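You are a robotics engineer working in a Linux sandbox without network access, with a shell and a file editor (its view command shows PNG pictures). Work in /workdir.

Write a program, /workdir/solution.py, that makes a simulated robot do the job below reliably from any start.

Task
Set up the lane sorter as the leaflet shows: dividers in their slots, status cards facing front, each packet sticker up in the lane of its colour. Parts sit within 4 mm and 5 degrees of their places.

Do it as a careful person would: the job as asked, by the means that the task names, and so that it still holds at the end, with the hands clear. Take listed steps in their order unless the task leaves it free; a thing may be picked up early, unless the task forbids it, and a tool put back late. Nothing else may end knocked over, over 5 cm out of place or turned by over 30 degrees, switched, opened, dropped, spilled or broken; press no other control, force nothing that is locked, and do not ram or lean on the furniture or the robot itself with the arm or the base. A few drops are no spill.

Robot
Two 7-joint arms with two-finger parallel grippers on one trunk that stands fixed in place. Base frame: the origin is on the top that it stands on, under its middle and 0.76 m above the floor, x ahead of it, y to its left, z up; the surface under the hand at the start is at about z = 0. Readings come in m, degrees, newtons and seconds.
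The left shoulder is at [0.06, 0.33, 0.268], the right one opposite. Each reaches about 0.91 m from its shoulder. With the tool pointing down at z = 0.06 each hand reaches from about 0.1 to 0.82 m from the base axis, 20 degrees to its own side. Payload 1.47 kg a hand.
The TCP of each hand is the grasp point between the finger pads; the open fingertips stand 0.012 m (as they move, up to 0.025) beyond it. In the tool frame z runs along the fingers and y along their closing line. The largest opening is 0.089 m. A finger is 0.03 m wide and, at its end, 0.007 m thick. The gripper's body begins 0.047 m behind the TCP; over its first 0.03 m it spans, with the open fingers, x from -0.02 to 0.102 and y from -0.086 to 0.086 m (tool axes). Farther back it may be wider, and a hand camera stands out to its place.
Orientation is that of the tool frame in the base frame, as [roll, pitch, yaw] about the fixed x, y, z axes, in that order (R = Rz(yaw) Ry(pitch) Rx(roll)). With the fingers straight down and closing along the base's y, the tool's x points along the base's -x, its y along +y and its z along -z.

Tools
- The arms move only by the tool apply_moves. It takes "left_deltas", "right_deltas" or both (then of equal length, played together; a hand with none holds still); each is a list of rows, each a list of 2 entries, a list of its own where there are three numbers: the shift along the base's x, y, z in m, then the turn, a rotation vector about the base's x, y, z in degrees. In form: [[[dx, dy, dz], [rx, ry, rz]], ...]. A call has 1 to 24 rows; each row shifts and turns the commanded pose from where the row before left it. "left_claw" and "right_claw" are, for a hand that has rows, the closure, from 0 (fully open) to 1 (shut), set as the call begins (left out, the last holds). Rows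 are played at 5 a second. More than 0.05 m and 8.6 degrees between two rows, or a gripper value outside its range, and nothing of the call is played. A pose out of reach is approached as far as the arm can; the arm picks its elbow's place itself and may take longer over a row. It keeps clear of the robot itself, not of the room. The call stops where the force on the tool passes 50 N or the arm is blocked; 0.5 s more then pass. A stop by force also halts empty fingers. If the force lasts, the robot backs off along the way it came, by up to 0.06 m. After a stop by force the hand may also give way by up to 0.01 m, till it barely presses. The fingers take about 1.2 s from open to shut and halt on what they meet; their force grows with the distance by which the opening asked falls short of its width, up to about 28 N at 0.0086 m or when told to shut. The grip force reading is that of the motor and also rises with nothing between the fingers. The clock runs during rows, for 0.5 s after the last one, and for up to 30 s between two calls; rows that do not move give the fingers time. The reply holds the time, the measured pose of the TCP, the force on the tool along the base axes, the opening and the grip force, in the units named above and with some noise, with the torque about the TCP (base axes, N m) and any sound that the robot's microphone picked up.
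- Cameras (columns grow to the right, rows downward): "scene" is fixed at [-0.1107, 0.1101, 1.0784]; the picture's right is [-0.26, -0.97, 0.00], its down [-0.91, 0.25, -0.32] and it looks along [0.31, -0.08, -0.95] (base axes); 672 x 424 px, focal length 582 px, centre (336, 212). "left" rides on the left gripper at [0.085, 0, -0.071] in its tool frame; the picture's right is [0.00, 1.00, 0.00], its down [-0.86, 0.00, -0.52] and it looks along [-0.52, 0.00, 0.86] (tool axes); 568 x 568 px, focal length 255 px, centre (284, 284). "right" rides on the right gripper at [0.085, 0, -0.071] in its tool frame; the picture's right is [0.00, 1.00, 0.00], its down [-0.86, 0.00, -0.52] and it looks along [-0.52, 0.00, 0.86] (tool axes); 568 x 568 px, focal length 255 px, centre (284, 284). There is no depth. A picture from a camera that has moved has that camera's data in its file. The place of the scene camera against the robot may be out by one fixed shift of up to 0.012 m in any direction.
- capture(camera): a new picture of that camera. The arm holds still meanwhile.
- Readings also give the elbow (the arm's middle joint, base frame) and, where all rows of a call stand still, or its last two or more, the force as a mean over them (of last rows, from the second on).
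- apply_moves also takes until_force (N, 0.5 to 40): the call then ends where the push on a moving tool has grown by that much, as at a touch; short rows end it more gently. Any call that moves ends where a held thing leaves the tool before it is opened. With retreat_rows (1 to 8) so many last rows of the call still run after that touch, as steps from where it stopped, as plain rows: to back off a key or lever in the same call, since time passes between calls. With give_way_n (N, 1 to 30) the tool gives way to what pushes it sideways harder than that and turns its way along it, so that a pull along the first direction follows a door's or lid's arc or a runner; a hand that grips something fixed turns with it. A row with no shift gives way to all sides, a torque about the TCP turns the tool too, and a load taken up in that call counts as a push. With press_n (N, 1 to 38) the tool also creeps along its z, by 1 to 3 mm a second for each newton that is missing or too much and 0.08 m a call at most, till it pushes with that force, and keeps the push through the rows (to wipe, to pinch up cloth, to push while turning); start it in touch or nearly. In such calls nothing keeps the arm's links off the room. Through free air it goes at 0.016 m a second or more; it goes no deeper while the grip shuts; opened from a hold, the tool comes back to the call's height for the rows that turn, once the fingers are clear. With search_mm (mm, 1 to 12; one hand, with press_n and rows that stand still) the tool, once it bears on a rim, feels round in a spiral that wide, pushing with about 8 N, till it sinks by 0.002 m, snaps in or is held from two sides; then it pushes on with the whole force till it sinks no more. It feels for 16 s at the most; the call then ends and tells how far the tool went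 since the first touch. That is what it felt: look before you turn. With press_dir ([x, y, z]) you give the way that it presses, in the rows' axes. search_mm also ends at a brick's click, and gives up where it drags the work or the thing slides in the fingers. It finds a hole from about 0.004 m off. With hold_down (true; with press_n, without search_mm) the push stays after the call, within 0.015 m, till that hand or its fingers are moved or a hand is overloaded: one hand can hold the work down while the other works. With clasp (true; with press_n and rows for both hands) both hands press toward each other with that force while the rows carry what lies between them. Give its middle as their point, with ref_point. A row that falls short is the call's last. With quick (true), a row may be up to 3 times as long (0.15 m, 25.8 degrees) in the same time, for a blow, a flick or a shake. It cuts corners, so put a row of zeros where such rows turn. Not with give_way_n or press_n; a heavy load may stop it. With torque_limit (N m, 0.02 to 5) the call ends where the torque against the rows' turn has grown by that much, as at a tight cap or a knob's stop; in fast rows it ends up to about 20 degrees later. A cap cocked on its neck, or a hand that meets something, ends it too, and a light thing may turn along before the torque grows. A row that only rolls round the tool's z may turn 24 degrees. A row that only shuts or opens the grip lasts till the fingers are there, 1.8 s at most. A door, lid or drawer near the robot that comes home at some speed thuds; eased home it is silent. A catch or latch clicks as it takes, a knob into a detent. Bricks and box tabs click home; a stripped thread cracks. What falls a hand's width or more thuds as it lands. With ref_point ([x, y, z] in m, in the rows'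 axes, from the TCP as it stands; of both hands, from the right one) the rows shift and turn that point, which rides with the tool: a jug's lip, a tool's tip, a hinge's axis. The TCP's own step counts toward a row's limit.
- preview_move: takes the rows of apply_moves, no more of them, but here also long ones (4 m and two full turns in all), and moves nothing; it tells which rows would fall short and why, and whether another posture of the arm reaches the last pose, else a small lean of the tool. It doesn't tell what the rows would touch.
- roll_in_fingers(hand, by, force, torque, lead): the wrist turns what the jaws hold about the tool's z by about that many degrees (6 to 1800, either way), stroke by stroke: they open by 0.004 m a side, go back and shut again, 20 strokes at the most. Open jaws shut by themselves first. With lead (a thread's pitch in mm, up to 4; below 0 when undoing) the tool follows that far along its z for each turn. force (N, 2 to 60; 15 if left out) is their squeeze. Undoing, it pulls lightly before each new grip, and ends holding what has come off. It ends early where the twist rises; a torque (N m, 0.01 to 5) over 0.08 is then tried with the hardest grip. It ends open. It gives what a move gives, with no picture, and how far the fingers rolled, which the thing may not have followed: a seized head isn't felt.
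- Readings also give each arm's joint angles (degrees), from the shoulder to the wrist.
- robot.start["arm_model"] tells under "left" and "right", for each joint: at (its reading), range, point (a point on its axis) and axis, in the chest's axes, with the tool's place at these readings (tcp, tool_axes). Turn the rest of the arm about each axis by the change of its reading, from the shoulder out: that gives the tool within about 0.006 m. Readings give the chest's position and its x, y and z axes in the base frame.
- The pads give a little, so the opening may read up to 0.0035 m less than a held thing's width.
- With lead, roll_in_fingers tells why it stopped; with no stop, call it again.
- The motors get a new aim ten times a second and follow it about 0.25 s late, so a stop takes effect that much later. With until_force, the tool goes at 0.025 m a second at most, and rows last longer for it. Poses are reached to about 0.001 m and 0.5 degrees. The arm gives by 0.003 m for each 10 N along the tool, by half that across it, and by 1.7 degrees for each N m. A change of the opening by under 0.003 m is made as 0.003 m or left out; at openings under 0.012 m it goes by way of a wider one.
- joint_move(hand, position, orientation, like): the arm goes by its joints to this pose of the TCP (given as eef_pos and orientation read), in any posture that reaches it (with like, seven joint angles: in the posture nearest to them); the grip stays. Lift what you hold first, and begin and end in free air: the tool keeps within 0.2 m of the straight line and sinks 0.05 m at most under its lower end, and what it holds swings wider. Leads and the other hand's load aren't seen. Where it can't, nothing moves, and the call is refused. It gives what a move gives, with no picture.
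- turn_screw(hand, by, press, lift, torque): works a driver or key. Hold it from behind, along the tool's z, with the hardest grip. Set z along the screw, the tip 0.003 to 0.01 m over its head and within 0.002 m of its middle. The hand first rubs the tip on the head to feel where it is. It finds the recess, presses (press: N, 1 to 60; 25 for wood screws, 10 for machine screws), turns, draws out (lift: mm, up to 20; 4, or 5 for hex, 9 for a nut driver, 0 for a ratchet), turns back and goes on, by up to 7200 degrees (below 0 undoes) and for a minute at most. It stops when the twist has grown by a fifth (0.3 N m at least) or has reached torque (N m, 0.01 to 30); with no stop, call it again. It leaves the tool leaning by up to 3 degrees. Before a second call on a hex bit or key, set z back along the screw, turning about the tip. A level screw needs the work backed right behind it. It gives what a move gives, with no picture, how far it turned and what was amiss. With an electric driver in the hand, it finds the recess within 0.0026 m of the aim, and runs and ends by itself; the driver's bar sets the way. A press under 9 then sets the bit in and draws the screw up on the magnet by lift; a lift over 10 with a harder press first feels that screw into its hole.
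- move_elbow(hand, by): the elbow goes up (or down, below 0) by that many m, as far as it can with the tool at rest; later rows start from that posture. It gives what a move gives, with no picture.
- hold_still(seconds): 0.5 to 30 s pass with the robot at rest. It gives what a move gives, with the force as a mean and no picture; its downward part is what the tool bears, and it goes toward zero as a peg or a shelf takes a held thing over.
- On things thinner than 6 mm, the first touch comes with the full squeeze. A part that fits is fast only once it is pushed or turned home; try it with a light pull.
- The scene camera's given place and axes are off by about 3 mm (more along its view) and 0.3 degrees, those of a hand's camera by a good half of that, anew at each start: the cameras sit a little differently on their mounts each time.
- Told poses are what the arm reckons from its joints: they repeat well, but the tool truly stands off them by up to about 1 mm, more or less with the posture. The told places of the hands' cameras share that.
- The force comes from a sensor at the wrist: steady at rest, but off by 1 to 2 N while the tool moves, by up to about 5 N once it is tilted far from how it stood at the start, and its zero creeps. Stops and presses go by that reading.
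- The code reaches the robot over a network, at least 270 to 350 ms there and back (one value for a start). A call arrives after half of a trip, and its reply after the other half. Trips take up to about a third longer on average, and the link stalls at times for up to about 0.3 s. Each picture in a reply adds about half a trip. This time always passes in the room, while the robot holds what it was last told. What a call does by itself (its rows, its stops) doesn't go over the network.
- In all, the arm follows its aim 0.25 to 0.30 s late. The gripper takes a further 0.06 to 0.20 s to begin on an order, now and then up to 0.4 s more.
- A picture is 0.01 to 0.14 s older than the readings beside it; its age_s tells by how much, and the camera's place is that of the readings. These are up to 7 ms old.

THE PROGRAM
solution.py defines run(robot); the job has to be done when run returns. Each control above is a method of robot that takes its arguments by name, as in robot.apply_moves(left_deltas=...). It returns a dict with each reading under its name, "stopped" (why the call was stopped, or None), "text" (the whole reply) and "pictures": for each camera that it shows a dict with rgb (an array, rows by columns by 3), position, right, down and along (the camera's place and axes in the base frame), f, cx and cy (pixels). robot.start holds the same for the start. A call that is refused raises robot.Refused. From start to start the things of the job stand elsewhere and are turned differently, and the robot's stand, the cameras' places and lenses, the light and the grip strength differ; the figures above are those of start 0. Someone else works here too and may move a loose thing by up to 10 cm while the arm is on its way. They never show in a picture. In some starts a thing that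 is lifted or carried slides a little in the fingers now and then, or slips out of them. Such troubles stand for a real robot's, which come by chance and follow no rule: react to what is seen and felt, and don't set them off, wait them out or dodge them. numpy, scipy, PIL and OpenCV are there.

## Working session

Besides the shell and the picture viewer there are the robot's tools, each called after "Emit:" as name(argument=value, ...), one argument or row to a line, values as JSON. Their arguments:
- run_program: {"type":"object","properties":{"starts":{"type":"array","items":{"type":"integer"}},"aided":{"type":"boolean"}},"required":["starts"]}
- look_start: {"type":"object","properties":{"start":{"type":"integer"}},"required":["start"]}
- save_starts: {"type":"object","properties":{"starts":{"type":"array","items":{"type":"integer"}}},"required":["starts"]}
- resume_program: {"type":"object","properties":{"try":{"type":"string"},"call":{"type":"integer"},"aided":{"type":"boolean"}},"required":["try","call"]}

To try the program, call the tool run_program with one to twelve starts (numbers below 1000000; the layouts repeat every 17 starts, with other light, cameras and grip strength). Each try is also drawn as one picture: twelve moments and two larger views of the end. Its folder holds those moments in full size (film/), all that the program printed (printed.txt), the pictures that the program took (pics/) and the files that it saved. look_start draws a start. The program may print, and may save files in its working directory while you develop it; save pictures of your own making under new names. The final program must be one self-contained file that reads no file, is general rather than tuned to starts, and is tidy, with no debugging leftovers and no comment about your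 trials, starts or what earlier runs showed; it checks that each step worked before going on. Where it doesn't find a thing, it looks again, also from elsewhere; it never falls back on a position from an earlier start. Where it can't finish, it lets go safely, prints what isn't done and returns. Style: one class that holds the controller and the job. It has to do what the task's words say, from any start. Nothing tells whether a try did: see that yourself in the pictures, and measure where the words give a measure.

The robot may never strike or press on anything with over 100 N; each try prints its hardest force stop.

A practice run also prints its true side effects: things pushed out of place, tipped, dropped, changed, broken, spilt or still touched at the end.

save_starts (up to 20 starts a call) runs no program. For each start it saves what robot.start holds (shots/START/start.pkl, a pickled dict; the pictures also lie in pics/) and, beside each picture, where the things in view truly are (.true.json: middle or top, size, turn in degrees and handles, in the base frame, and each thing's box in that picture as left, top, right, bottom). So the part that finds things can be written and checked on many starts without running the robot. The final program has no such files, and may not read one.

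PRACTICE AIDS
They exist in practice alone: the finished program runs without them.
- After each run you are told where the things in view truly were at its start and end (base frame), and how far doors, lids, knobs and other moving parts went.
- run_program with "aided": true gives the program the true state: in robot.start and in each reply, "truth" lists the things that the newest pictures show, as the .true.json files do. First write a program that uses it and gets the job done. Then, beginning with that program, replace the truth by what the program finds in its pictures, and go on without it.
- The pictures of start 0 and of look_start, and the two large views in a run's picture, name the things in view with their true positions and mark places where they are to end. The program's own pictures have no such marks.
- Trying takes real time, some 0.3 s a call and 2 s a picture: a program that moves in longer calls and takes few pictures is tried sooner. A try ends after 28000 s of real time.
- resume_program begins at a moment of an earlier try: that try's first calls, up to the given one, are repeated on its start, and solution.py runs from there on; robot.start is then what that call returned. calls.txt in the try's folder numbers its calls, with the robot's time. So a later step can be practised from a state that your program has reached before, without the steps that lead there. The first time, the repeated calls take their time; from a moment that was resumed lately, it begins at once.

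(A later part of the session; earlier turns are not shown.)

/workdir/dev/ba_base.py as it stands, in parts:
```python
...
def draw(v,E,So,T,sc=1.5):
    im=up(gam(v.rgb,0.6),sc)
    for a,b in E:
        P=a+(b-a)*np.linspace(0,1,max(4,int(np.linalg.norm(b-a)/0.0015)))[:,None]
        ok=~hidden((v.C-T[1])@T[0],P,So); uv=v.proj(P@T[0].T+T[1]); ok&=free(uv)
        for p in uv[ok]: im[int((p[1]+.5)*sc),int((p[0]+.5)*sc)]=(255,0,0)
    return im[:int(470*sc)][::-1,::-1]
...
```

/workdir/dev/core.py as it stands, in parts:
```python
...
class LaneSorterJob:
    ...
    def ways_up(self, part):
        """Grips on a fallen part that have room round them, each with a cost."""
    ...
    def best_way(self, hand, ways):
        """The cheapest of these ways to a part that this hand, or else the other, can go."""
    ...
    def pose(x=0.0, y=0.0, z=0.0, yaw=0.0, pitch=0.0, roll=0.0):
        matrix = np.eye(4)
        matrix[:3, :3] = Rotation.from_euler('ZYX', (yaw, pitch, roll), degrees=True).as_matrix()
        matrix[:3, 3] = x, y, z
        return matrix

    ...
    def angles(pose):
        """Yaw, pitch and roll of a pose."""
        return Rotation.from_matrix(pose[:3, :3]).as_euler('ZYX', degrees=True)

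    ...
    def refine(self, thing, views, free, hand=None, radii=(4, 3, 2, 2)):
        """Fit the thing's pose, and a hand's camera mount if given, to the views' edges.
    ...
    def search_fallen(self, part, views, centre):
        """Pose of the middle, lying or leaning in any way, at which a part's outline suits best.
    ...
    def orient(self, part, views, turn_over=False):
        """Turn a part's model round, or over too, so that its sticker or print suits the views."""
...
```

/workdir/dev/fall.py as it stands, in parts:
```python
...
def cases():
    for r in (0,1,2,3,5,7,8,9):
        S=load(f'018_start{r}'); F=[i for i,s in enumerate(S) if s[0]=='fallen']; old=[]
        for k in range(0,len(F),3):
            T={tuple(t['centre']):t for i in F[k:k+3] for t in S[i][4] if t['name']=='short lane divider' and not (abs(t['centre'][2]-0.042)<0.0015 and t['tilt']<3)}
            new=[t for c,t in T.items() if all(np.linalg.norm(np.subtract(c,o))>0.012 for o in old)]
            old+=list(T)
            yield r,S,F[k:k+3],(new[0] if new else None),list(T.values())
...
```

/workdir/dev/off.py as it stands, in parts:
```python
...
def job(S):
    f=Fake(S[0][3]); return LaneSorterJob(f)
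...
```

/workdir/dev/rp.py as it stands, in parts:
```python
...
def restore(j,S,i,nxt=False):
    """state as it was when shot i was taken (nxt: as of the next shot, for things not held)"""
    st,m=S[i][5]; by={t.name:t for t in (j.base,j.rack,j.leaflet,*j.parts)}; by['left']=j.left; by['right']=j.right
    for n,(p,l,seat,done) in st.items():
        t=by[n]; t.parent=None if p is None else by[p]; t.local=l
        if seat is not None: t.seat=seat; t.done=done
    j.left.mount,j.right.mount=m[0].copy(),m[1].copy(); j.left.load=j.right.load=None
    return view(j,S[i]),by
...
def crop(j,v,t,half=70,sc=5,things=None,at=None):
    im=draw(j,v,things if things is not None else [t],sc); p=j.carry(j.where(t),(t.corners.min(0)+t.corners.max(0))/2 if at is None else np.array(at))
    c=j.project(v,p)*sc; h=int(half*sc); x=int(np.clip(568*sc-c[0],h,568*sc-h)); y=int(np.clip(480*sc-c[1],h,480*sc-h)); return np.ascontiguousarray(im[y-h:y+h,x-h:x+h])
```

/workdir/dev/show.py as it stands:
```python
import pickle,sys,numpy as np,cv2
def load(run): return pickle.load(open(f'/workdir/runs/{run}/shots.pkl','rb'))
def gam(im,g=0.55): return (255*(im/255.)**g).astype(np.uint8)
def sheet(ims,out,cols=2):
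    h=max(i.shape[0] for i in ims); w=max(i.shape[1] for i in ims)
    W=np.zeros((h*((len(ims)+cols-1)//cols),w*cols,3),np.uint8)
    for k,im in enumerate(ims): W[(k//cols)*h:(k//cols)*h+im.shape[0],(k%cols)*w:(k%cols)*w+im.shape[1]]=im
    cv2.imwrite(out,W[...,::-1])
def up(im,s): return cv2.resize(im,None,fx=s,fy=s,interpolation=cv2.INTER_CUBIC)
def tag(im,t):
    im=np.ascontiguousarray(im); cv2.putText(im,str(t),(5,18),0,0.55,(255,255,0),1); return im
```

```bash
cd /workdir/dev; cat rp.py; echo ------; cat fall.py; echo -----; cat fal4.py; echo ------; cat wrap.py; echo -----; cat mk.sh mk3.sh rs.sh; echo; cat drop2.py; echo ------; cat drop3.py; nproc; free -g; ls ../runs | tail -40
```

```text
"""replay helper for Dev logs"""
import sys; sys.path.insert(0,"/workdir/dev")
from off import *
def restore(j,S,i,nxt=False):
    """state as it was when shot i was taken (nxt: as of the next shot, for things not held)"""
    st,m=S[i][5]; by={t.name:t for t in (j.base,j.rack,j.leaflet,*j.parts)}; by['left']=j.left; by['right']=j.right
    for n,(p,l,seat,done) in st.items():
        t=by[n]; t.parent=None if p is None else by[p]; t.local=l
        if seat is not None: t.seat=seat; t.done=done
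    j.left.mount,j.right.mount=m[0].copy(),m[1].copy(); j.left.load=j.right.load=None
    return view(j,S[i]),by
def show(run,items,out='/workdir/view/a.png',cols=2,sc=1.4,fit=None):
    S=load(run); j=job(S); ims=[]
    for it in items:
        i,names=it[0],it[1]
        v,by=restore(j,S,i); th=[by[n] for n in names]; t=''
        if len(it)>2: t=f'{j.fit(th[0],v,*it[2:]):.2f}'
        ims.append(tag(draw(j,v,th,sc),f'{i} {t}'))
    sheet(ims,out,cols)
TN=lambda n:('lane sorter base' if n == 'sorter base' else 'divider rack' if n == 'rack' else 'short lane divider' if 'divider' in n else n.replace(' card', ' status card').replace(' packet', '-stickered packet'))
def terr(j,thing,T):
    P=j.where(thing); c=[t for t in T or [] if t['name']==TN(thing.name)]
    if not c: return np.full(4,np.nan)
    mid=j.carry(P,(thing.corners.min(0)+thing.corners.max(0))/2)
    t=min(c,key=lambda t:np.linalg.norm(np.subtract(t['centre'],mid)))
    return np.r_[(mid-t['centre'])@P[:3,:3]*1000,(j.angles(P)[0]-t['yaw']-90+180)%360-180].round(1)
def crop(j,v,t,half=70,sc=5,things=None,at=None):
    im=draw(j,v,things if things is not None else [t],sc); p=j.carry(j.where(t),(t.corners.min(0)+t.corners.max(0))/2 if at is None else np.array(at))
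    c=j.project(v,p)*sc; h=int(half*sc); x=int(np.clip(568*sc-c[0],h,568*sc-h)); y=int(np.clip(480*sc-c[1],h,480*sc-h)); return np.ascontiguousarray(im[y-h:y+h,x-h:x+h])
------
import sys; sys.path.insert(0,'/workdir/dev')
from rp import *
def cases():
    for r in (0,1,2,3,5,7,8,9):
        S=load(f'018_start{r}'); F=[i for i,s in enumerate(S) if s[0]=='fallen']; old=[]
        for k in range(0,len(F),3):
            T={tuple(t['centre']):t for i in F[k:k+3] for t in S[i][4] if t['name']=='short lane divider' and not (abs(t['centre'][2]-0.042)<0.0015 and t['tilt']<3)}
            new=[t for c,t in T.items() if all(np.linalg.norm(np.subtract(c,o))>0.012 for o in old)]
            old+=list(T)
            yield r,S,F[k:k+3],(new[0] if new else None),list(T.values())
if __name__=='__main__':
    for r,S,ids,t,_ in cases(): print(r,ids[0],t and (t['centre'],t['yaw'],t['tilt'],t['foot_top_z']),np.round(S[ids[0]][3]['left_eef_pos'],2))
-----
from fall import *
def setup(S,ids):
    j=job(S); vs=[restore(j,S,i)[0] for i in ids]
    for d in j.dividers:
        if d.local is not None and d.parent is not j.rack: d.local=None
    return j,vs
if __name__=='__main__':
  for r,S,ids,t,T in cases():
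    j,vs=setup(S,ids); t0=time.time(); d=j.dividers[0]
    P,sc=j.search_fallen(d,vs,np.array(S[ids[0]][3]['left_eef_pos'][:2])); c=j.carry(P,np.array([0,0,.0325]))
    n=min(T,key=lambda t:np.linalg.norm(c-t['centre']))
    d.parent,d.local=None,P; j.plan=lambda h,g:(None,True)
    try:
        j.use=lambda h:None; h,g,span,op=j.choose_way_up(j.left,d); w=f'span {span*1000:.0f} open {op*1000:.0f} x {g[0,3]*1000:.0f} room {1000*j.headroom(P@g@j.pose(z=-j.fingertip(span)+j.fingertip(op)),op,j.obstacles(d)):.1f} {j.angles(P@g).round()}'
    except RuntimeError as e: w='NO ROOM'
    print(r,ids[0],f'{sc:.2f}',((c-n['centre'])*1000).round(1),'new' if n is t else 'old',f"tilt {abs(j.angles(P)[2]):.0f}/{min(n['tilt'],180-n['tilt'])}",w,f'{time.time()-t0:.1f}s',flush=True)
------


import pickle, time, traceback
np.set_printoptions(precision=1, suppress=True, linewidth=200)


class Spy:
    def __init__(s, robot): s._r = robot; s.truth = robot.start.get('truth'); s.last = robot.start; s.n = 0; s.pic = None
    def __getattr__(s, k):
        f = getattr(s._r, k)
        if not callable(f) or k == 'Refused': return f
        def g(**kw):
            s.n += 1
            r = f(**kw)
            if k == 'capture': s.truth = r.get('truth'); s.pic = r['pictures'][kw['camera']]
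            elif k != 'preview_move': s.last = r
            elif 'fall short' in r['text']: s.log('PREVIEW', r['text'][:330].replace('\n', ' '))
            return r
        return g


class Dev(LaneSorterJob):
    def __init__(s, robot):
        s.f = open('log.txt', 'w'); s.shots = []; s.depth = 0
        super().__init__(Spy(robot)); s.robot.log = s.log
    def log(s, *a): print(f"[{s.robot.n} {s.robot.last.get('time_s', 0):.0f}s]", *a, file=s.f, flush=True)
    def things(s): return [s.base, s.rack, s.leaflet, *s.parts]
    def state(s):
        nm = lambda p: None if p is None else getattr(p, 'name', None) or p.side
        return {t.name: (nm(t.parent), t.local, getattr(t, 'seat', None), getattr(t, 'done', None)) for t in s.things()}, (s.left.mount.copy(), s.right.mount.copy())
    def look(s, hand):
        v = super().look(hand); v.index = len(s.shots); v.truth = s.robot.truth
        pic = dict(s.robot.pic)
        rd = {k: x for k, x in s.robot.last.items() if k not in ('pictures', 'text', 'truth', 'arm_model')}
        s.shots.append(['', hand.side, pic, rd, s.robot.truth, s.state()])
        return v
    def terr(s, thing, truth):
        if not truth or thing.local is None: return ''
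        n = thing.name
        n = ('lane sorter base' if n == 'sorter base' else 'divider rack' if n == 'rack' else 'short lane divider' if 'divider' in n
             else n.replace(' card', ' status card').replace(' packet', '-stickered packet'))
        P = s.where(thing); c = [t for t in truth if t['name'] == n]
        if not c: return ''
        mid = s.carry(P, (thing.corners.min(0) + thing.corners.max(0)) / 2)
        t = min(c, key=lambda t: np.linalg.norm(np.subtract(t['centre'], mid)))
        d = (mid - t['centre']) @ P[:3, :3] * 1000
        dy = (s.angles(P)[0] - t['yaw'] - 90 + 180) % 360 - 180
        return f'err {d} {dy:.1f}'
    def fit(s, thing, view, free=(X, Y, YAW), reach=10):
        b = thing.local; a = super().fit(thing, view, free, reach)
        D = np.linalg.inv(b) @ thing.local
        s.log('  ' * s.depth, f'fit #{view.index} {thing.name} {a:.2f} d', np.r_[D[:3, 3] * 1000, s.angles(D)], s.terr(thing, view.truth))
        return a
    def search_fallen(s, part, views, centre):
        P, sc = super().search_fallen(part, views, centre); k = part.parent, part.local; part.parent, part.local = None, P @ np.linalg.inv(part.middle)
        T = [t for v in views for t in v.truth or []]
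        s.log('  ' * s.depth, f'fallen #{views[0].index} {sc:.2f}', s.carry(np.linalg.inv(s.base.local) @ P, np.zeros(3)) * 1000, s.angles(np.linalg.inv(s.base.local) @ P), s.terr(part, T).rsplit(' ', 1)[0]); part.parent, part.local = k
        return P, sc
    def best_way(s, hand, ways):
        w = super().best_way(hand, ways)
        s.log('  ' * s.depth, 'way', len(ways), w and (w.hand.side, 'open', round(w.opening * 1000), (w.goal[:3, 3] * 1000).round(), s.angles(w.goal).round())); return w
    def probe(s, *a):
        r = super().probe(*a); s.score = r.max(); return r
    def go(s, hand, stance, step=0.04, opening=None, **o):
        try:
            r = super().go(hand, stance, step, opening, **o)
        finally:
            L = s.robot.last; txt = L['text']
            s.log('  ' * s.depth, 'go', hand.side[0], np.r_[stance[:3] * 1000, stance[3:]].round(), 'off', (hand.local[:3, 3] - stance[:3]) * 1000, f'gap {hand.opening*1000:.1f}',
                  'F', np.array(L[f'{hand.side}_force']), 'q', np.array(hand.joints).round().astype(int), f"ez {L[f'{hand.side}_elbow'][2]:.2f}", (np.array(L[f'{hand.side}_elbow'][:2])*100).astype(int), (L['stopped'] or '')[:70], ' '.join(l for l in txt.split('\n') if 'heard' in l))
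        return r
    def run(s):
        try:
            super().run()
            if s.robot.truth is not None:
                s.robot.capture(camera='scene'); s.final(s.robot.truth)
        except Exception:
            s.log(traceback.format_exc()); print(traceback.format_exc()[-600:])
        finally:
            pickle.dump(s.shots, open('shots.pkl', 'wb'))
    def final(s, T):
        b = [t for t in T if t['name'] == 'lane sorter base'][0]
        B = s.pose(b['centre'][0], b['centre'][1], 0, b['yaw'] + 90) @ s.pose(-0.001); o = []
        for p in s.parts:
            if not hasattr(p, 'seat'): continue
            k = p.parent, p.local; p.parent, p.local = None, B @ p.seat
            o.append(p.name[0] + p.name.split()[1][0] + ':' + s.terr(p, T)[4:].replace('  ', ' ')); p.parent, p.local = k
        s.log('FINAL', *o)


def _traced(name):
    def g(s, *a, **k):
        lab = ' '.join(getattr(x, 'name', None) or getattr(x, 'side', '') for x in a if isinstance(x, Record))
        s.log('  ' * s.depth + '>', name, lab); s.depth += 1
        try:
            r = getattr(LaneSorterJob, name)(s, *a, **k)
            if name in ('search', 'check', 'is_seated', 'inspect', 'read_leaflet'): s.log('  ' * s.depth + '<', name, r)
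            if name == 'calibrate': s.log('  mount', a[0].mount.round(2).tolist())
            return r
        except Exception as e:
            s.log('  ' * s.depth + '!', name, e); raise
        finally: s.depth -= 1
    setattr(Dev, name, g)


for _n in 'calibrate read_leaflet install pick place check is_seated inspect finish seek search show take_stock put_back change_posture find_fallen take_up hand_over drag_clear'.split(): _traced(_n)


def run(robot):
    Dev(robot).run()
-----
#!/bin/bash
# mk.sh seed lo hi
cd /workdir; dev/build.sh; cat dev/core.py dev/wrap.py dev/drop2.py > solution.py
sed -i "s/for _ in range(8):/for _ in range(5):/; s/^SEED = 0/SEED = $1/; s/LO, HI = .*/LO, HI = $2, $3/" solution.py
#!/bin/bash
# mk3.sh mode seed lo hi
cd /workdir; dev/build.sh; (cat dev/core.py dev/wrap.py dev/drop3.py; echo "MODE, SEED, LO, HI = '$1', $2, $3, $4") > solution.py
sed -i "s/for _ in range(10):/for _ in range(5):/" solution.py
#!/bin/bash
cd /workdir; dev/build.sh; (cat dev/core.py dev/wrap.py dev/res.py; echo "PLACE = $1, $2") > solution.py


class Drop(Dev):
    LO, HI = 0.55, 1.0
    def place(s, h, part):
        if part.kind == 'divider' and part.name not in s.dropped:
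            s.dropped.add(part.name); rng = s.rng
            a = s.level(h.local, CARRY_Z); b = s.level(s.base.local @ part.seat @ part.grip, CARRY_Z); f = rng.uniform(s.LO, s.HI)
            sa = s.stance(h, a, h.joints[6]); sb = s.stance(h, b, h.joints[6]); g = s.pose(*(sa + f * (sb - sa)))
            s.travel(h, g); s.move(h, g @ s.pose(0, 0, 0, 0, rng.uniform(-20, 20), rng.uniform(-10, 10)))
            s.log('DROP', part.name, round(f, 2)); s.move(h, s.pose(y=-0.03) @ g, opening=0.03)
        super().place(h, part)
    def grasp(s, hand, part, span):
        try: super().grasp(hand, part, span)
        finally:
            if span > 0.06 or s.other(hand).load is not None: s.look(hand)
    def hand_over(s, giver, part):
        t = super().hand_over(giver, part); v = s.look(t); s.log('  in hand', s.terr(part, v.truth)); return t
    def run(s):
        s.rng = np.random.default_rng(int(s.robot.start['pictures']['left']['rgb'].sum()) + SEED); s.dropped = set()
        try:
            s.prepare()
            for d in s.dividers: s.install(d)
            s.robot.capture(camera='scene'); s.parts = s.dividers; s.final(s.robot.truth)
        except RuntimeError as e: print('Stopped', e)
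        except Exception:
            s.log(traceback.format_exc()); print(traceback.format_exc()[-600:])
        finally:
            pickle.dump(s.shots, open('shots.pkl', 'wb'))


SEED = 0


def run(robot):
    Drop(robot).run()
------

class Drop(Dev):
    def place(s, h, part):
        if part.name not in s.dropped:
            s.dropped.add(part.name); rng = s.rng
            if MODE == 'off':
                seat = part.seat; sg = rng.choice([-1, 1]); 
                super().place(h, part)
                d = s.pose_mm(rng.uniform(-8, 8), sg * rng.choice([6, 9, 14, 20]), 0, rng.uniform(-8, 8)); P = s.where(part)
                s.drag(h, part, P @ s.pose(z=part.height + s.fingertip(0)), P @ d @ np.linalg.inv(P))
                s.log('DROP off', d[:2, 3] * 1000, s.angles(d)[0].round(1)); raise RuntimeError('test')
            a = s.level(h.local, CARRY_Z); b = s.level(s.base.local @ part.seat @ part.grip, CARRY_Z); f = rng.uniform(LO, HI)
            sa = s.stance(h, a, h.joints[6]); sb = s.stance(h, b, h.joints[6]); g = s.pose(*(sa + f * (sb - sa)))
            s.travel(h, g); s.move(h, g @ s.pose(0, 0, 0, 0, rng.uniform(-10, 10), rng.uniform(-3, 3)))
            s.log('DROP', part.name, round(f, 2)); s.move(h, s.pose(y=0.04) @ h.local, step=0.013, opening=0.08)
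        super().place(h, part)
    def drag(s, hand, part, *a):
        super().drag(hand, part, *a); s.log('AFTER DRAG', s.terr(part, s.robot.capture(camera=hand.side)['truth']))
    def find(s, hand, part):
        if part.name in s.dropped:
            for t in s.robot.capture(camera=hand.side)['truth']:
                if t['name'].startswith(part.name.split()[0] + '-'): s.log('DROP lies', (s.carry(np.linalg.inv(s.base.local), np.array(t['centre'])) * 1000).round(), round(t['yaw'] + 90 - s.angles(s.base.local)[0]), 'tilt', t['tilt'])
        return super().find(hand, part)
    def run(s):
        s.rng = np.random.default_rng(SEED); s.dropped = set()
        try:
            s.prepare(); s.locate(s.left, s.rack, s.base.local[:2, 3] + (0.06, 0.35)) if 0 else 0
            for d in s.parts[:7]: d.done, d.parent, d.local = True, s.base, d.seat
            for d in s.parts[7:]:
                try: s.install(d)
                except RuntimeError as e: print('Stopped', e)
            s.park(s.right); s.robot.capture(camera='scene'); s.parts = s.parts[7:]; s.final(s.robot.truth)
        except Exception:
            s.log(traceback.format_exc()); print(traceback.format_exc()[-600:])
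        finally:
            pickle.dump(s.shots, open('shots.pkl', 'wb'))


def run(robot):
    Drop(robot).run()
2
               total        used        free      shared  buff/cache   available
Mem:               3           0           3           0           0           3
Swap:              0           0           0
017_start64
017_start65
017_start69
017_start72
017_start77
018_start0
018_start1
018_start2
018_start3
018_start5
018_start7
018_start8
018_start9
019_start2
019_start7
020_start2
020_start3
020_start7
021_start0
021_start1
021_start4
021_start5
021_start8
021_start9
022_start4
023_start5
024_start8
025_start9
026_start8
027_start41
027_start62
027_start63
027_start64
027_start65
027_start69
027_start72
027_start77
028_start62
029_start62
030_start62
```

```bash
cd /workdir/dev; cat off.py; cat > fal4.py <<'EOF'
from fall import *
def setup(S,ids):
    j=job(S); vs=[restore(j,S,i)[0] for i in ids]
    for d in j.dividers:
        if d.local is not None and d.parent is not j.rack: d.local=None
    return j,vs
if __name__=='__main__':
  for r,S,ids,t,T in cases():
    j,vs=setup(S,ids); t0=time.time(); d=j.dividers[0]
    P,sc=j.search_fallen(d,vs,np.array(S[ids[0]][3]['left_eef_pos'][:2])); c=P[:3,3]
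    n=min(T,key=lambda t:np.linalg.norm(c-t['centre']))
    d.parent,d.local=None,P@np.linalg.inv(d.middle); j.plan=lambda h,g:(None,True); j.use=lambda h:None
    w=j.best_way(j.left,j.ways_up(d))
    w=f'span {w.span*1000:.0f} open {w.opening*1000:.0f} {j.angles(w.goal).round()}' if w else 'NO ROOM'
    print(r,ids[0],f'{sc:.2f}',((c-n['centre'])*1000).round(1),'new' if n is t else 'old',f"tilt {abs(j.angles(P)[2]):.0f}/{min(n['tilt'],180-n['tilt'])}",w,f'{time.time()-t0:.1f}s',flush=True)
EOF
timeout 550 python fal4.py
```

```text
import sys,time; sys.path.insert(0,'/workdir/dev')
from show import *; from core import *
np.set_printoptions(precision=2,suppress=True,linewidth=200)
class Fake:
    def __init__(s,rd): s.start=rd
    def hold_still(s,seconds): return s.rd
    def capture(s,camera): return {'pictures':{camera:s.pic}}
def job(S):
    f=Fake(S[0][3]); return LaneSorterJob(f)
def view(j,s):
    j.robot.pic=s[2]; j.robot.rd=s[3]; return j.look(getattr(j,s[1]))
def truth(S,i,name,near=None):
    for k in list(range(i,-1,-1))+list(range(i,len(S))):
        c=[t for t in S[k][4] if t['name']==name]
        if c: return c[0] if near is None else min(c,key=lambda t:np.linalg.norm(np.subtract(t['centre'],near)))
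def tpose(j,t):
    P=j.pose(t['centre'][0],t['centre'][1],t['foot_top_z'][0],t['yaw']+90)
    if t['name']=='lane sorter base': P=P@j.pose(-0.001)
    return P
def err(j,P,Q):
    D=np.linalg.inv(Q)@P; return np.r_[D[:3,3]*1000,j.angles(D)].round(1)
def draw(j,v,things,sc=1.5,g=0.7):
    im=gam(np.clip(v.image,0,255).astype(np.uint8),g); im[~v.free]=(im[~v.free]*0.6+np.array([0,40,40])).astype(np.uint8); im=up(im,sc)
    for t in things:
        if t.local is None: continue
        o=j.outline(v,t)
        if not len(o.points): continue
        P=j.where(t); px=j.edge_pixels(o,P); off,st=j.nearest_edges(o,P,2); ok=(np.abs(off)<1.5)&(st>0.05)
        for p,k,sg in zip(px,ok,o.signed):
            cv2.circle(im,(int((p[0]+.5)*sc*4-2),int((p[1]+.5)*sc*4-2)),3,((0,255,0) if sg else (0,200,255)) if k else ((255,0,0) if sg else (255,0,255)),-1,shift=2)
    return im[:int(480*sc)][::-1,::-1]
RUNS=[f'007_start{r}' for r in (2,3,7,8,9,13)]
def calibrated(r):
    S=load(r); j=job(S); j.search(j.base,view(j,S[0]),(0.28,0),0.24)
    for h,ids in ((j.right,(2,3,4)),(j.left,(6,7,8))):
        vs=[view(j,S[i]) for i in ids]
        for k in range(2): a=j.refine(j.base,vs,(X,Y,YAW),h)
    return S,j
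def setscene(j,S,i,skip=()):
    """put all things where the truth has them (base: keep)"""
    T=S[i][4]
    for c in COLOURS:
        for th,n in ((j.cards[c],c+' status card'),(j.packets[c],c+'-stickered packet')):
            t=truth(S,i,n); th.parent=None; th.local=tpose(j,t)
            if th.kind=='card': th.local=th.local
    D=[t for t in T if t['name']=='short lane divider']
    for k,d in enumerate(j.dividers): d.parent=None; d.local=tpose(j,D[k]) if k<len(D) else None
    j.rack.local=tpose(j,truth(S,i,'divider rack'))
0 13 0.77 [-1.2 -1.3 -2.4] new tilt 90/90 NO ROOM 4.9s
0 19 0.77 [-1.5 -0.7 -1.1] new tilt 90/90 span 65 open 79 [-24.  12.   0.] 4.6s
0 25 0.69 [ 1.  -2.3 -0.8] old tilt 90/90 span 65 open 79 [-23.  13.  -0.] 4.4s
1 13 0.57 [-0.5  0.5  1.2] new tilt 33/34 span 3 open 17 [ 1.  0. 33.] 4.4s
1 19 0.73 [-0.2 -0.4 -1.2] new tilt 90/90 span 65 open 79 [83.  0. -0.] 4.0s
1 25 0.68 [0.  0.5 0.6] new tilt 75/76 span 65 open 79 [163.  10. -15.] 4.0s
2 13 0.70 [ 0.1  0.7 -0.9] new tilt 90/84 span 65 open 79 [42.  9. -0.] 4.0s
2 19 0.69 [ 0.9 -0.2 -0. ] old tilt 82/84 span 65 open 79 [42.  8.  8.] 4.0s
2 25 0.63 [ 1.  -0.6 -1. ] new tilt 86/87 span 65 open 79 [-145.   14.   -4.] 4.2s
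3 13 0.45 [ 0.8  0.2 -2.1] new tilt 90/90 NO ROOM 4.2s
3 19 0.27 [103.5 232.2  62. ] old tilt 31/90 span 3 open 9 [ 73.  25. -31.] 4.3s
3 25 0.77 [ 0.1  0.3 -1.3] old tilt 71/72 span 65 open 79 [-163.   -6.   19.] 4.1s
5 13 0.58 [ 0.1 -0.2  1.1] new tilt 35/36 span 3 open 17 [-4.  0. 35.] 4.2s
5 19 0.75 [ 0.4  0.  -0.7] new tilt 75/77 span 65 open 79 [-12.   7. -15.] 3.9s
5 25 0.69 [-0.2 -0.8 -0.5] new tilt 78/80 span 65 open 79 [37.  9. 12.] 3.9s
7 13 0.72 [-0.2 -0.8  0.5] new tilt 81/83 span 65 open 79 [102.  12.  -9.] 3.9s
7 19 0.60 [ 0.9  0.2 -0.4] new tilt 90/87 span 65 open 79 [176.  18.  -0.] 3.9s
7 25 0.61 [0.8 0.3 1.5] new tilt 40/42 span 3 open 9 [179.   0. -40.] 3.9s
8 13 0.49 [ 2.8 -2.8  3. ] new tilt 90/89 span 65 open 75 [132.  23.  -0.] 4.0s
8 19 0.67 [ 0.1 -0.1  0.1] new tilt 90/90 span 65 open 79 [-85.   0.   0.] 4.0s
8 25 0.74 [-0.2  0.1 -0.8] new tilt 70/72 NO ROOM 3.8s
9 13 0.64 [ 0.7  0.8 -0.1] new tilt 90/90 span 65 open 79 [-142.   12.   -0.] 4.0s
9 19 0.61 [1.  1.  0.2] old tilt 90/90 span 65 open 79 [-143.   13.   -0.] 3.7s
9 25 0.52 [ 131.  -215.6   -9.2] old tilt 90/59 span 65 open 79 [180.  -0.   0.] 4.0s
```

```bash
cd /workdir/dev; cat > t1.py <<'EOF'
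from fal4 import *
S=load('018_start9'); ids=[25,26,27]
j,vs=setup(S,ids); d=j.dividers[0]
for i in ids: print([(t['centre'],t['tilt'],t['yaw']) for t in S[i][4] if t['name']=='short lane divider'])
P,sc=j.search_fallen(d,vs,np.array(S[ids[0]][3]['left_eef_pos'][:2])); print(P[:3,3],j.angles(P),sc, S[ids[0]][3]['left_eef_pos'])
d.parent,d.local=None,P@np.linalg.inv(d.middle)
sheet([draw(j,v,[d],1.2) for v in vs],'/workdir/view/a.png',3)
EOF
python t1.py
```

```text
[([0.338, 0.371, 0.029], 90, 89.0), ([0.318, -0.049, 0.043], 59, 113.0), ([0.299, 0.018, 0.032], 90, -143.0)]
[([0.338, 0.371, 0.029], 90, 89.0), ([0.318, -0.049, 0.043], 59, 113.0), ([0.299, 0.018, 0.032], 90, -143.0)]
[([0.338, 0.371, 0.029], 90, 89.0), ([0.318, -0.049, 0.043], 59, 113.0), ([0.299, 0.018, 0.032], 90, -143.0)]
[ 0.45 -0.26  0.03] [-0.04  0.   90.  ] 0.5212167344633141 [0.4334, -0.2439, 0.2473]
```

View /workdir/view/a.png

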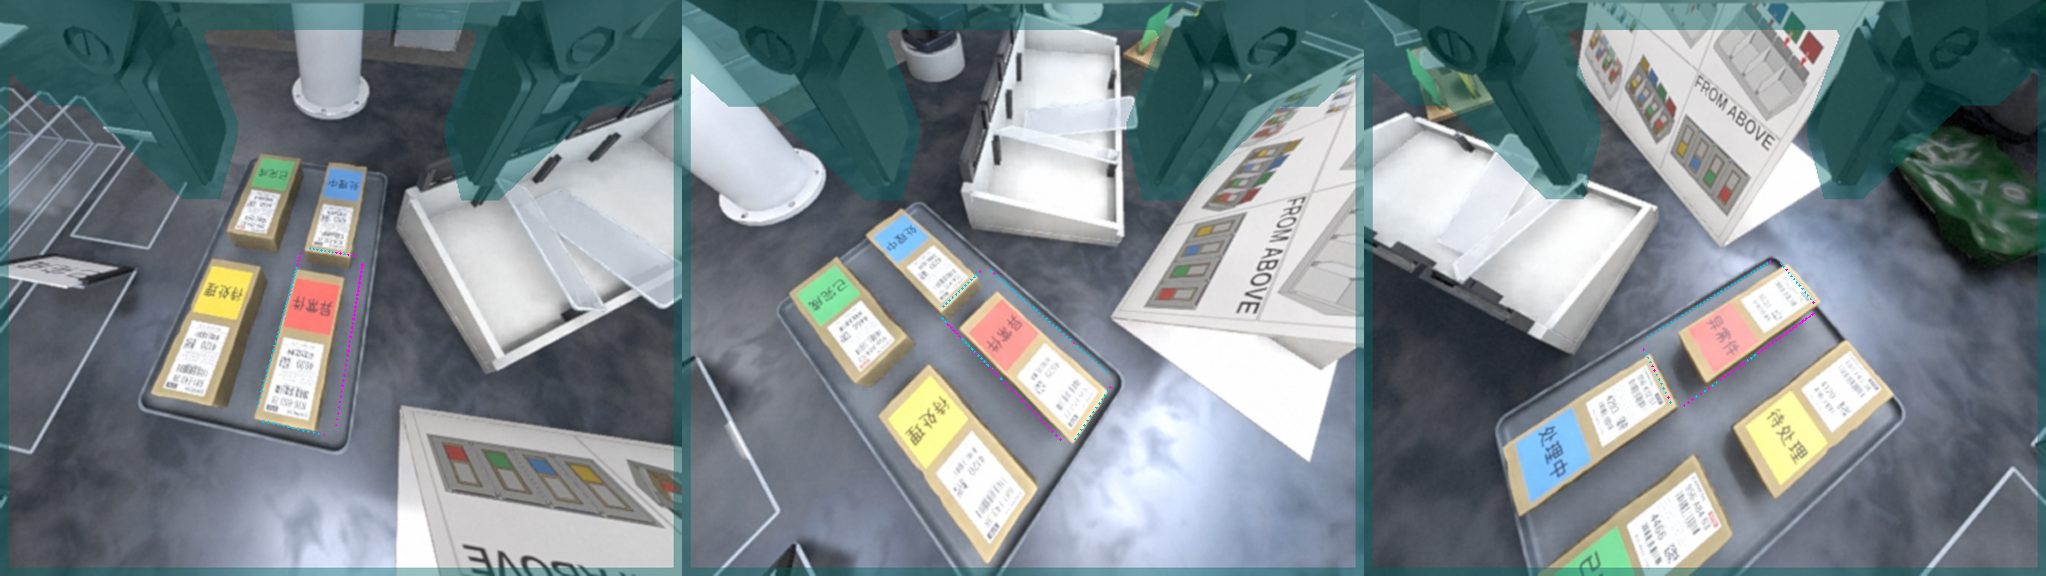

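```bash
cd /workdir/dev; cat > t2.py <<'EOF'
from rp import *
S=load('030_start62')
print(len(S))
for i,s in enumerate(S):
    if i<13 or (i>45 and i<96) or i>115: continue
    rd=s[3]; print(i,s[1],np.round(rd[s[1]+'_eef_pos'],2),np.round(rd[s[1]+'_orientation']),[(t['name'][:3],t['centre'],t['tilt']) for t in s[4] if 'packet' in t['name'] and (t['tilt']>3)])
EOF
python t2.py
```

```text
136
13 right [ 0.34 -0.22  0.34] [-180.    0.  160.] [('red', [0.343, -0.252, 0.03], 6)]
14 right [ 0.34 -0.25  0.22] [ 180.   -0. -169.] [('red', [0.343, -0.252, 0.03], 6)]
15 right [ 0.35 -0.25  0.09] [ 180.    0. -170.] [('red', [0.343, -0.252, 0.03], 6)]
16 right [ 0.35 -0.25  0.34] [180.  -0. 160.] [('red', [0.343, -0.252, 0.03], 6)]
17 right [ 0.35 -0.25  0.22] [-180.    0. -170.] [('red', [0.343, -0.252, 0.03], 6)]
18 right [ 0.35 -0.25  0.09] [-180.    0. -170.] [('red', [0.343, -0.252, 0.03], 6)]
19 right [ 0.35 -0.25  0.34] [180.  -0. 160.] [('red', [0.343, -0.252, 0.03], 6)]
20 right [ 0.35 -0.25  0.22] [-180.    0. -170.] [('red', [0.343, -0.252, 0.03], 6)]
21 right [ 0.35 -0.25  0.09] [-180.    0. -170.] [('red', [0.343, -0.252, 0.03], 6)]
22 right [ 0.35 -0.25  0.34] [-180.   -0.  160.] [('red', [0.343, -0.252, 0.03], 6)]
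23 right [ 0.35 -0.25  0.22] [ 180.   -0. -170.] [('red', [0.343, -0.252, 0.03], 6)]
24 right [ 0.35 -0.25  0.09] [-180.    0. -170.] [('red', [0.343, -0.252, 0.03], 6)]
25 right [ 0.39 -0.43  0.22] [-180.   -0.  176.] [('red', [0.343, -0.252, 0.03], 6)]
26 right [ 0.39 -0.43  0.09] [-180.    0.  176.] [('red', [0.343, -0.252, 0.03], 6)]
27 right [ 0.39 -0.43  0.05] [180.   0. 176.] [('red', [0.343, -0.252, 0.03], 6)]
28 right [0.26 0.1  0.34] [180.  -0. 160.] [('yel', [0.165, 0.106, 0.034], 180), ('red', [0.343, -0.252, 0.03], 6)]
29 right [ 0.31 -0.37  0.34] [180.   0. 160.] [('yel', [0.165, 0.106, 0.034], 180), ('red', [0.343, -0.252, 0.03], 6)]
30 right [ 0.26 -0.04  0.34] [-180.    0.  160.] [('yel', [0.165, 0.106, 0.034], 180), ('red', [0.343, -0.252, 0.03], 6)]
31 right [0.26 0.1  0.3 ] [-180.    0.   70.] [('yel', [0.165, 0.106, 0.034], 180), ('red', [0.343, -0.252, 0.03], 6)]
32 right [ 0.31 -0.37  0.3 ] [-180.    0.   70.] [('yel', [0.165, 0.106, 0.034], 180), ('red', [0.343, -0.252, 0.03], 6)]
33 right [ 0.26 -0.04  0.3 ] [-180.    0.   70.] [('yel', [0.165, 0.106, 0.034], 180), ('red', [0.343, -0.252, 0.03], 6)]
34 right [0.26 0.1  0.32] [180.   0. -20.] [('yel', [0.165, 0.106, 0.034], 180), ('red', [0.343, -0.252, 0.03], 6)]
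35 right [ 0.31 -0.37  0.32] [180.   0. -20.] [('yel', [0.165, 0.106, 0.034], 180), ('red', [0.343, -0.252, 0.03], 6)]
36 right [ 0.26 -0.04  0.32] [-180.    0.  -20.] [('yel', [0.165, 0.106, 0.034], 180), ('red', [0.343, -0.252, 0.03], 6)]
37 right [0.26 0.25 0.36] [-180.   -0.   20.] [('yel', [0.165, 0.106, 0.034], 180), ('red', [0.343, -0.252, 0.03], 6)]
38 right [ 0.31 -0.22  0.36] [180.   0.  20.] [('yel', [0.165, 0.106, 0.034], 180), ('red', [0.343, -0.252, 0.03], 6)]
39 right [0.26 0.11 0.36] [180.   0.  20.] [('yel', [0.165, 0.106, 0.034], 180), ('red', [0.343, -0.252, 0.03], 6)]
40 right [ 0.26 -0.02  0.38] [180.  -0. 120.] [('yel', [0.165, 0.106, 0.034], 180), ('red', [0.343, -0.252, 0.03], 6)]
41 right [ 0.31 -0.49  0.38] [-180.    0.  120.] [('yel', [0.165, 0.106, 0.034], 180), ('red', [0.343, -0.252, 0.03], 6)]
42 right [ 0.26 -0.16  0.38] [-180.   -0.  120.] [('yel', [0.165, 0.106, 0.034], 180), ('red', [0.343, -0.252, 0.03], 6)]
43 right [0.26 0.1  0.34] [180.  -0. 160.] [('yel', [0.165, 0.106, 0.034], 180), ('red', [0.343, -0.252, 0.03], 6)]
44 right [ 0.31 -0.37  0.34] [-180.    0.  160.] [('yel', [0.165, 0.106, 0.034], 180), ('red', [0.343, -0.252, 0.03], 6)]
45 right [ 0.26 -0.04  0.34] [-180.    0.  160.] [('yel', [0.165, 0.106, 0.034], 180), ('red', [0.343, -0.252, 0.03], 6)]
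96 right [ 0.24 -0.42  0.05] [-180.   -0.  176.] [('yel', [0.165, 0.106, 0.034], 180), ('red', [0.343, -0.252, 0.03], 6)]
97 right [ 0.26 -0.1   0.34] [-180.    0.  160.] [('yel', [0.165, 0.106, 0.034], 180), ('gre', [0.284, -0.189, 0.048], 90), ('red', [0.343, -0.252, 0.03], 6)]
98 right [ 0.31 -0.37  0.34] [-180.    0.  160.] [('yel', [0.165, 0.106, 0.034], 180), ('gre', [0.284, -0.189, 0.048], 90), ('red', [0.343, -0.252, 0.03], 6)]
99 right [ 0.26 -0.04  0.34] [180.   0. 160.] [('yel', [0.165, 0.106, 0.034], 180), ('gre', [0.284, -0.189, 0.048], 90), ('red', [0.343, -0.252, 0.03], 6)]
100 right [ 0.26 -0.1   0.3 ] [180.   0.  70.] [('yel', [0.165, 0.106, 0.034], 180), ('gre', [0.284, -0.189, 0.048], 90), ('red', [0.343, -0.252, 0.03], 6)]
101 right [ 0.31 -0.37  0.3 ] [-180.   -0.   70.] [('yel', [0.165, 0.106, 0.034], 180), ('gre', [0.284, -0.189, 0.048], 90), ('red', [0.343, -0.252, 0.03], 6)]
102 right [ 0.26 -0.04  0.3 ] [180.   0.  70.] [('yel', [0.165, 0.106, 0.034], 180), ('gre', [0.284, -0.189, 0.048], 90), ('red', [0.343, -0.252, 0.03], 6)]
103 right [ 0.26 -0.1   0.32] [-180.   -0.  -20.] [('yel', [0.165, 0.106, 0.034], 180), ('gre', [0.284, -0.189, 0.048], 90), ('red', [0.343, -0.252, 0.03], 6)]
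104 right [ 0.31 -0.37  0.32] [180.   0. -20.] [('yel', [0.165, 0.106, 0.034], 180), ('gre', [0.284, -0.189, 0.048], 90), ('red', [0.343, -0.252, 0.03], 6)]
105 right [ 0.26 -0.04  0.32] [-180.    0.  -20.] [('yel', [0.165, 0.106, 0.034], 180), ('gre', [0.284, -0.189, 0.048], 90), ('red', [0.343, -0.252, 0.03], 6)]
106 right [0.26 0.05 0.36] [180.  -0.  20.] [('yel', [0.165, 0.106, 0.034], 180), ('gre', [0.284, -0.189, 0.048], 90), ('red', [0.343, -0.252, 0.03], 6)]
107 right [ 0.31 -0.22  0.36] [180.   0.  20.] [('yel', [0.165, 0.106, 0.034], 180), ('gre', [0.284, -0.189, 0.048], 90), ('red', [0.343, -0.252, 0.03], 6)]
108 right [0.26 0.11 0.36] [-180.   -0.   20.] [('yel', [0.165, 0.106, 0.034], 180), ('gre', [0.284, -0.189, 0.048], 90), ('red', [0.343, -0.252, 0.03], 6)]
109 right [ 0.26 -0.22  0.38] [180.   0. 120.] [('yel', [0.165, 0.106, 0.034], 180), ('gre', [0.284, -0.189, 0.048], 90), ('red', [0.343, -0.252, 0.03], 6)]
110 right [ 0.31 -0.49  0.38] [-180.    0.  120.] [('yel', [0.165, 0.106, 0.034], 180), ('gre', [0.284, -0.189, 0.048], 90), ('red', [0.343, -0.252, 0.03], 6)]
111 right [ 0.26 -0.16  0.38] [180.  -0. 120.] [('yel', [0.165, 0.106, 0.034], 180), ('gre', [0.284, -0.189, 0.048], 90), ('red', [0.343, -0.252, 0.03], 6)]
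112 right [ 0.26 -0.1   0.34] [-180.   -0.  160.] [('yel', [0.165, 0.106, 0.034], 180), ('gre', [0.284, -0.189, 0.048], 90), ('red', [0.343, -0.252, 0.03], 6)]
113 right [ 0.31 -0.37  0.34] [-180.    0.  160.] [('yel', [0.165, 0.106, 0.034], 180), ('gre', [0.284, -0.189, 0.048], 90), ('red', [0.343, -0.252, 0.03], 6)]
114 right [ 0.26 -0.04  0.34] [180.  -0. 160.] [('yel', [0.165, 0.106, 0.034], 180), ('gre', [0.284, -0.189, 0.048], 90), ('red', [0.343, -0.252, 0.03], 6)]
115 right [ 0.26 -0.1   0.3 ] [-180.    0.   70.] [('yel', [0.165, 0.106, 0.034], 180), ('gre', [0.284, -0.189, 0.048], 90), ('red', [0.343, -0.252, 0.03], 6)]
```

```bash
cd /workdir/dev; cat > t2.py <<'EOF'
from rp import *
S=load('030_start62')
ims=[]
for col,ids,c0 in (('red',(29,32,38),(0.33,-0.24)),('yellow',(28,31,34),(0.2,0.1)),('green',(97,100,103),(0.26,-0.12))):
    j=job(S); vs=[restore(j,S,i)[0] for i in ids]; p=j.packets[col]; p.local=None
    t=[t for t in S[ids[0]][4] if t['name'].startswith(col+'-')][0]; t0=time.time()
    P,sc=j.search_fallen(p,vs,np.array(c0)); p.parent,p.local=None,P@np.linalg.inv(p.middle)
    j.orient(p,vs,turn_over=True)
    print(col,f'{sc:.2f}',((P[:3,3]-t['centre'])*1000).round(1),j.angles(p.local).round(),t['yaw']+90,t['tilt'],time.time()-t0)
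    j.plan=lambda h,g:(None,True); j.use=lambda h:None
    if j.rack.local is None: j.rack.local=j.pose(0.3,0.4)
    w=j.best_way(j.right,j.ways_up(p))
    print(f'span {w.span*1000:.0f} open {w.opening*1000:.0f} {j.angles(w.goal).round()} {w.grip[:3,3]*1000} {j.angles(w.grip)}' if w else 'NO ROOM')
    ims+=[crop(j,v,p,70,4) for v in vs]
sheet(ims,'/workdir/view/a.png',3)
EOF
python t2.py
```

```text
red 0.53 [-1.6  0.8 10. ] [11. 14.  0.] 10.0 6 4.146718263626099
span 48 open 62 [11. 14.  0.] [13.44  0.   47.02] [0. 0. 0.]
yellow 0.36 [ 1.8  2.1 11.1] [ 24.  -5. 170.] 204.0 180 4.147374629974365
NO ROOM
green 0.47 [0.7 4.6 7.5] [25.  0. 90.] -66.0 90 4.310567855834961
span 35 open 49 [-155.    0.   -0.] [38.4  29.44 17.5 ] [180.   0.  90.]
```

View /workdir/view/a.png

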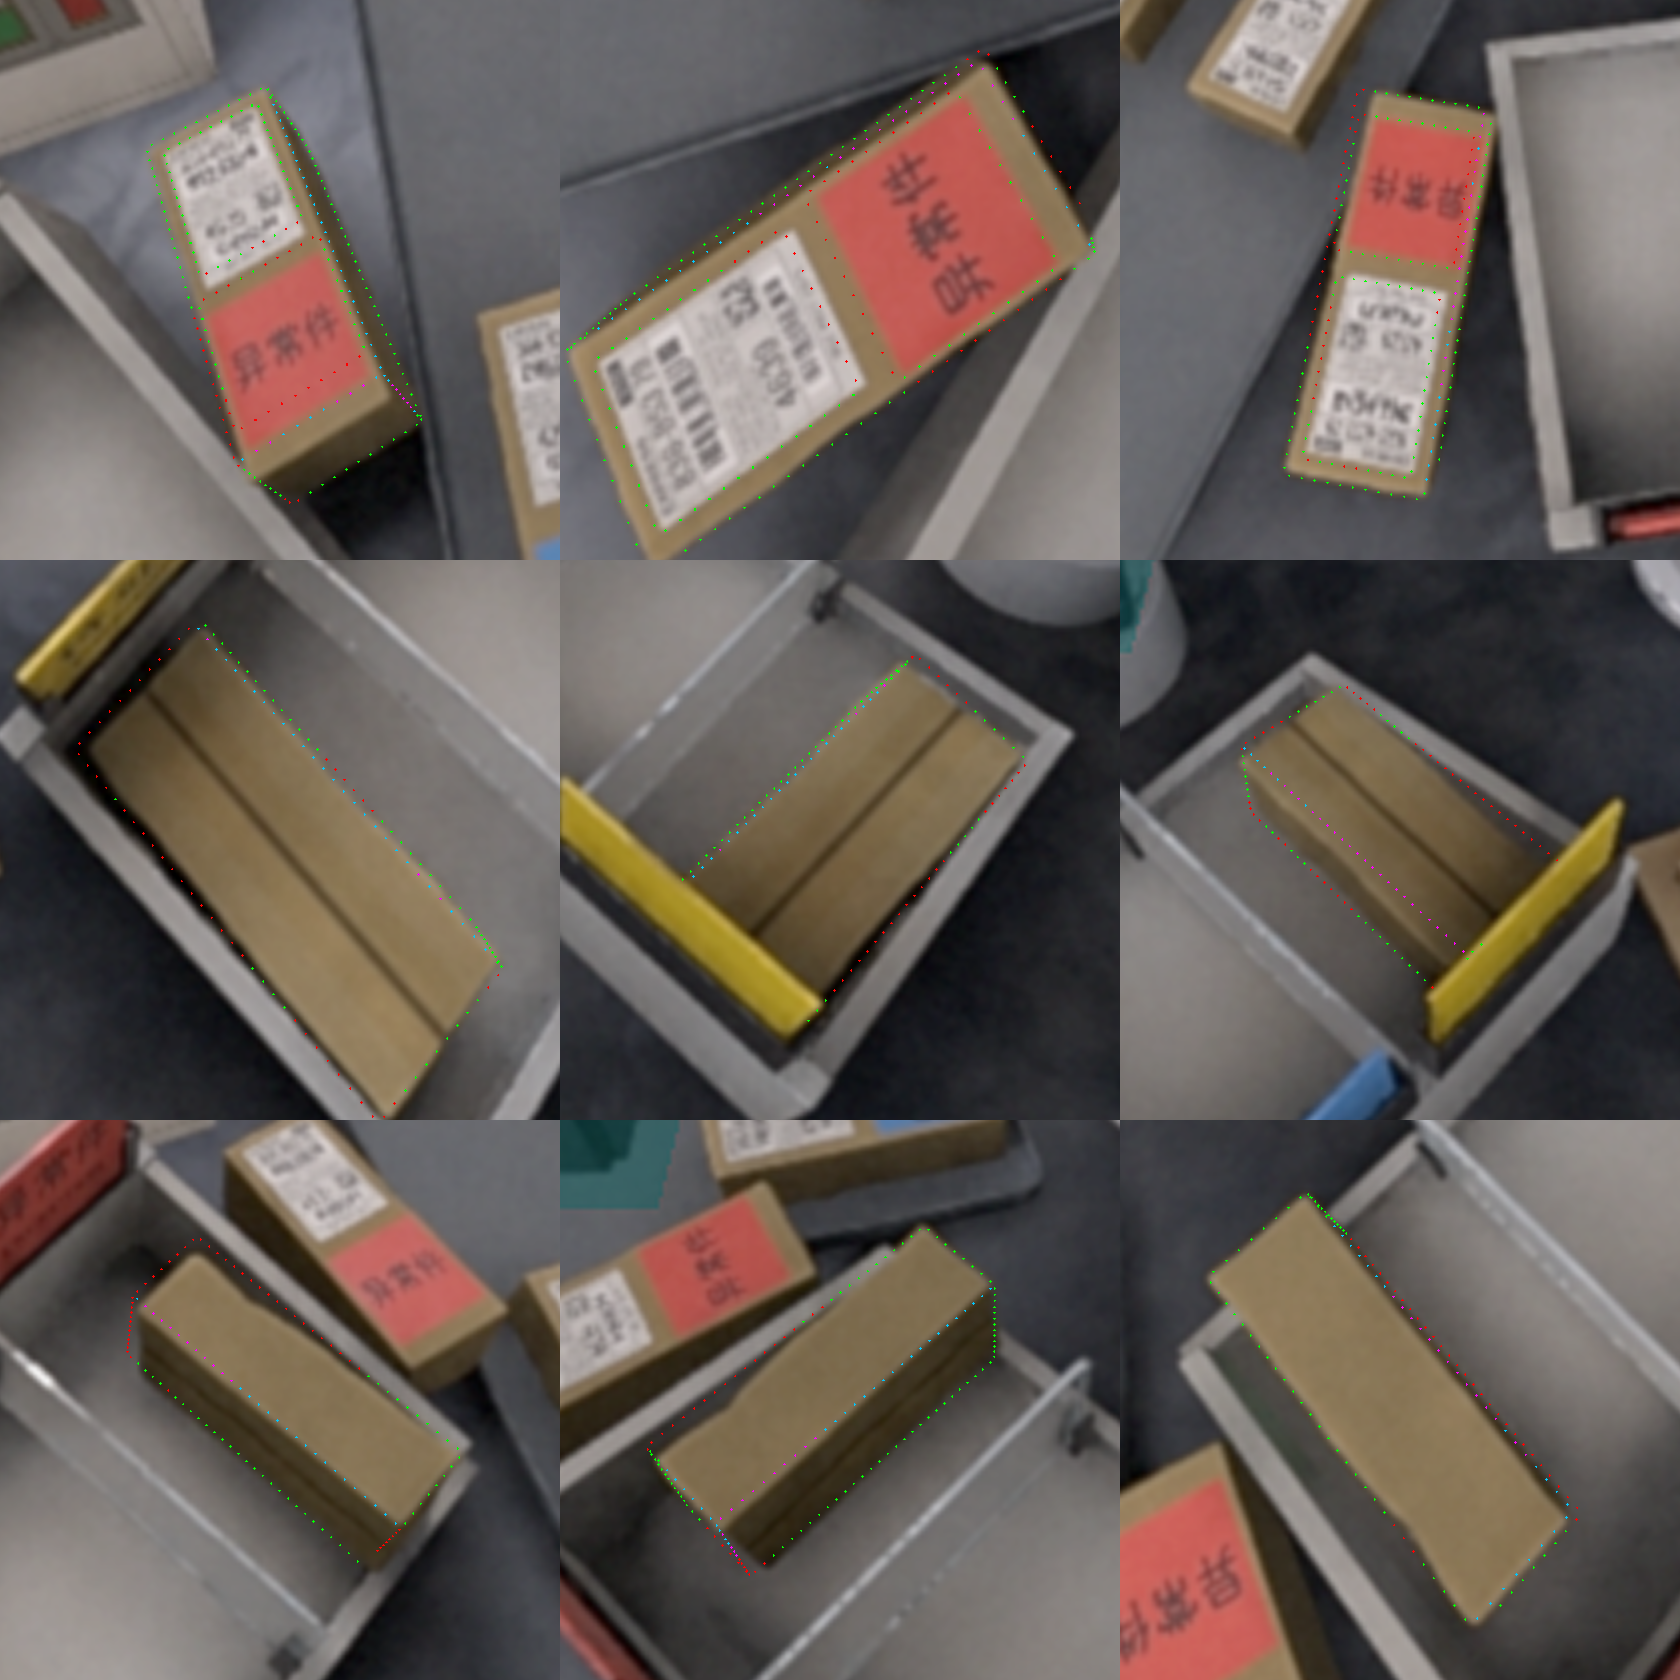

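```bash
cd /workdir/dev; cat > t2.py <<'EOF'
from rp import *
S=load('030_start62')
ims=[]
for col,ids,c0 in (('red',(29,32,38),(0.33,-0.24)),('yellow',(28,31,34),(0.2,0.1)),('green',(97,100,103),(0.26,-0.12))):
    j=job(S); vs=[restore(j,S,i)[0] for i in ids]; p=j.packets[col]; p.local=None
    t=[t for t in S[ids[0]][4] if t['name'].startswith(col+'-')][0]; t0=time.time()
    P,sc=j.search_fallen(p,vs,np.array(c0)); p.parent,p.local=None,P@np.linalg.inv(p.middle)
    j.orient(p,vs,turn_over=True)
    print(col,f'{sc:.2f}',((P[:3,3]-t['centre'])*1000).round(1),j.angles(p.local).round(),t['yaw']+90,t['tilt'],time.time()-t0)
    for radii in ((9,7,5,4),(4,3,2,2)):
        a=j.refine(p,vs,range(6),radii=radii); P=p.local@p.middle
        print('   ',f'{a:.2f}',((P[:3,3]-t['centre'])*1000).round(1),j.angles(p.local).round())
    j.plan=lambda h,g:(None,True); j.use=lambda h:None
    if j.rack.local is None: j.rack.local=j.pose(0.3,0.4)
    w=j.best_way(j.right,j.ways_up(p))
    print(f'span {w.span*1000:.0f} open {w.opening*1000:.0f} {j.angles(w.goal).round()} {w.grip[:3,3]*1000} {j.angles(w.grip)}' if w else 'NO ROOM')
    ims+=[crop(j,v,p,70,3) for v in vs]
sheet(ims,'/workdir/view/a.png',3)
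EOF
python t2.py
```

```text
red 0.53 [-1.6  0.8 10. ] [11. 14.  0.] 10.0 6 4.404524564743042
    0.78 [-0.8  1.6  1. ] [10.  6. -3.]
    0.76 [-0.7  1.5  1. ] [10.  6. -3.]
span 48 open 54 [10.  6. -3.] [13.44  0.   47.02] [0. 0. 0.]
yellow 0.36 [ 1.8  2.1 11.1] [ 24.  -5. 170.] 204.0 180 4.168952703475952
    0.53 [0.1 0.4 3. ] [ 24.  -2. 174.]
    0.97 [-1.3  2.4  0.8] [  24.   -0. -179.]
NO ROOM
green 0.47 [0.7 4.6 7.5] [25.  0. 90.] -66.0 90 4.207509517669678
    0.64 [-0.6  1.6 -0.2] [25.  5. 88.]
    0.81 [-1.   1.5  0.2] [24.  7. 88.]
span 35 open 49 [24.  7. -2.] [-38.4   29.44  17.5 ] [  0.   0. -90.]
```

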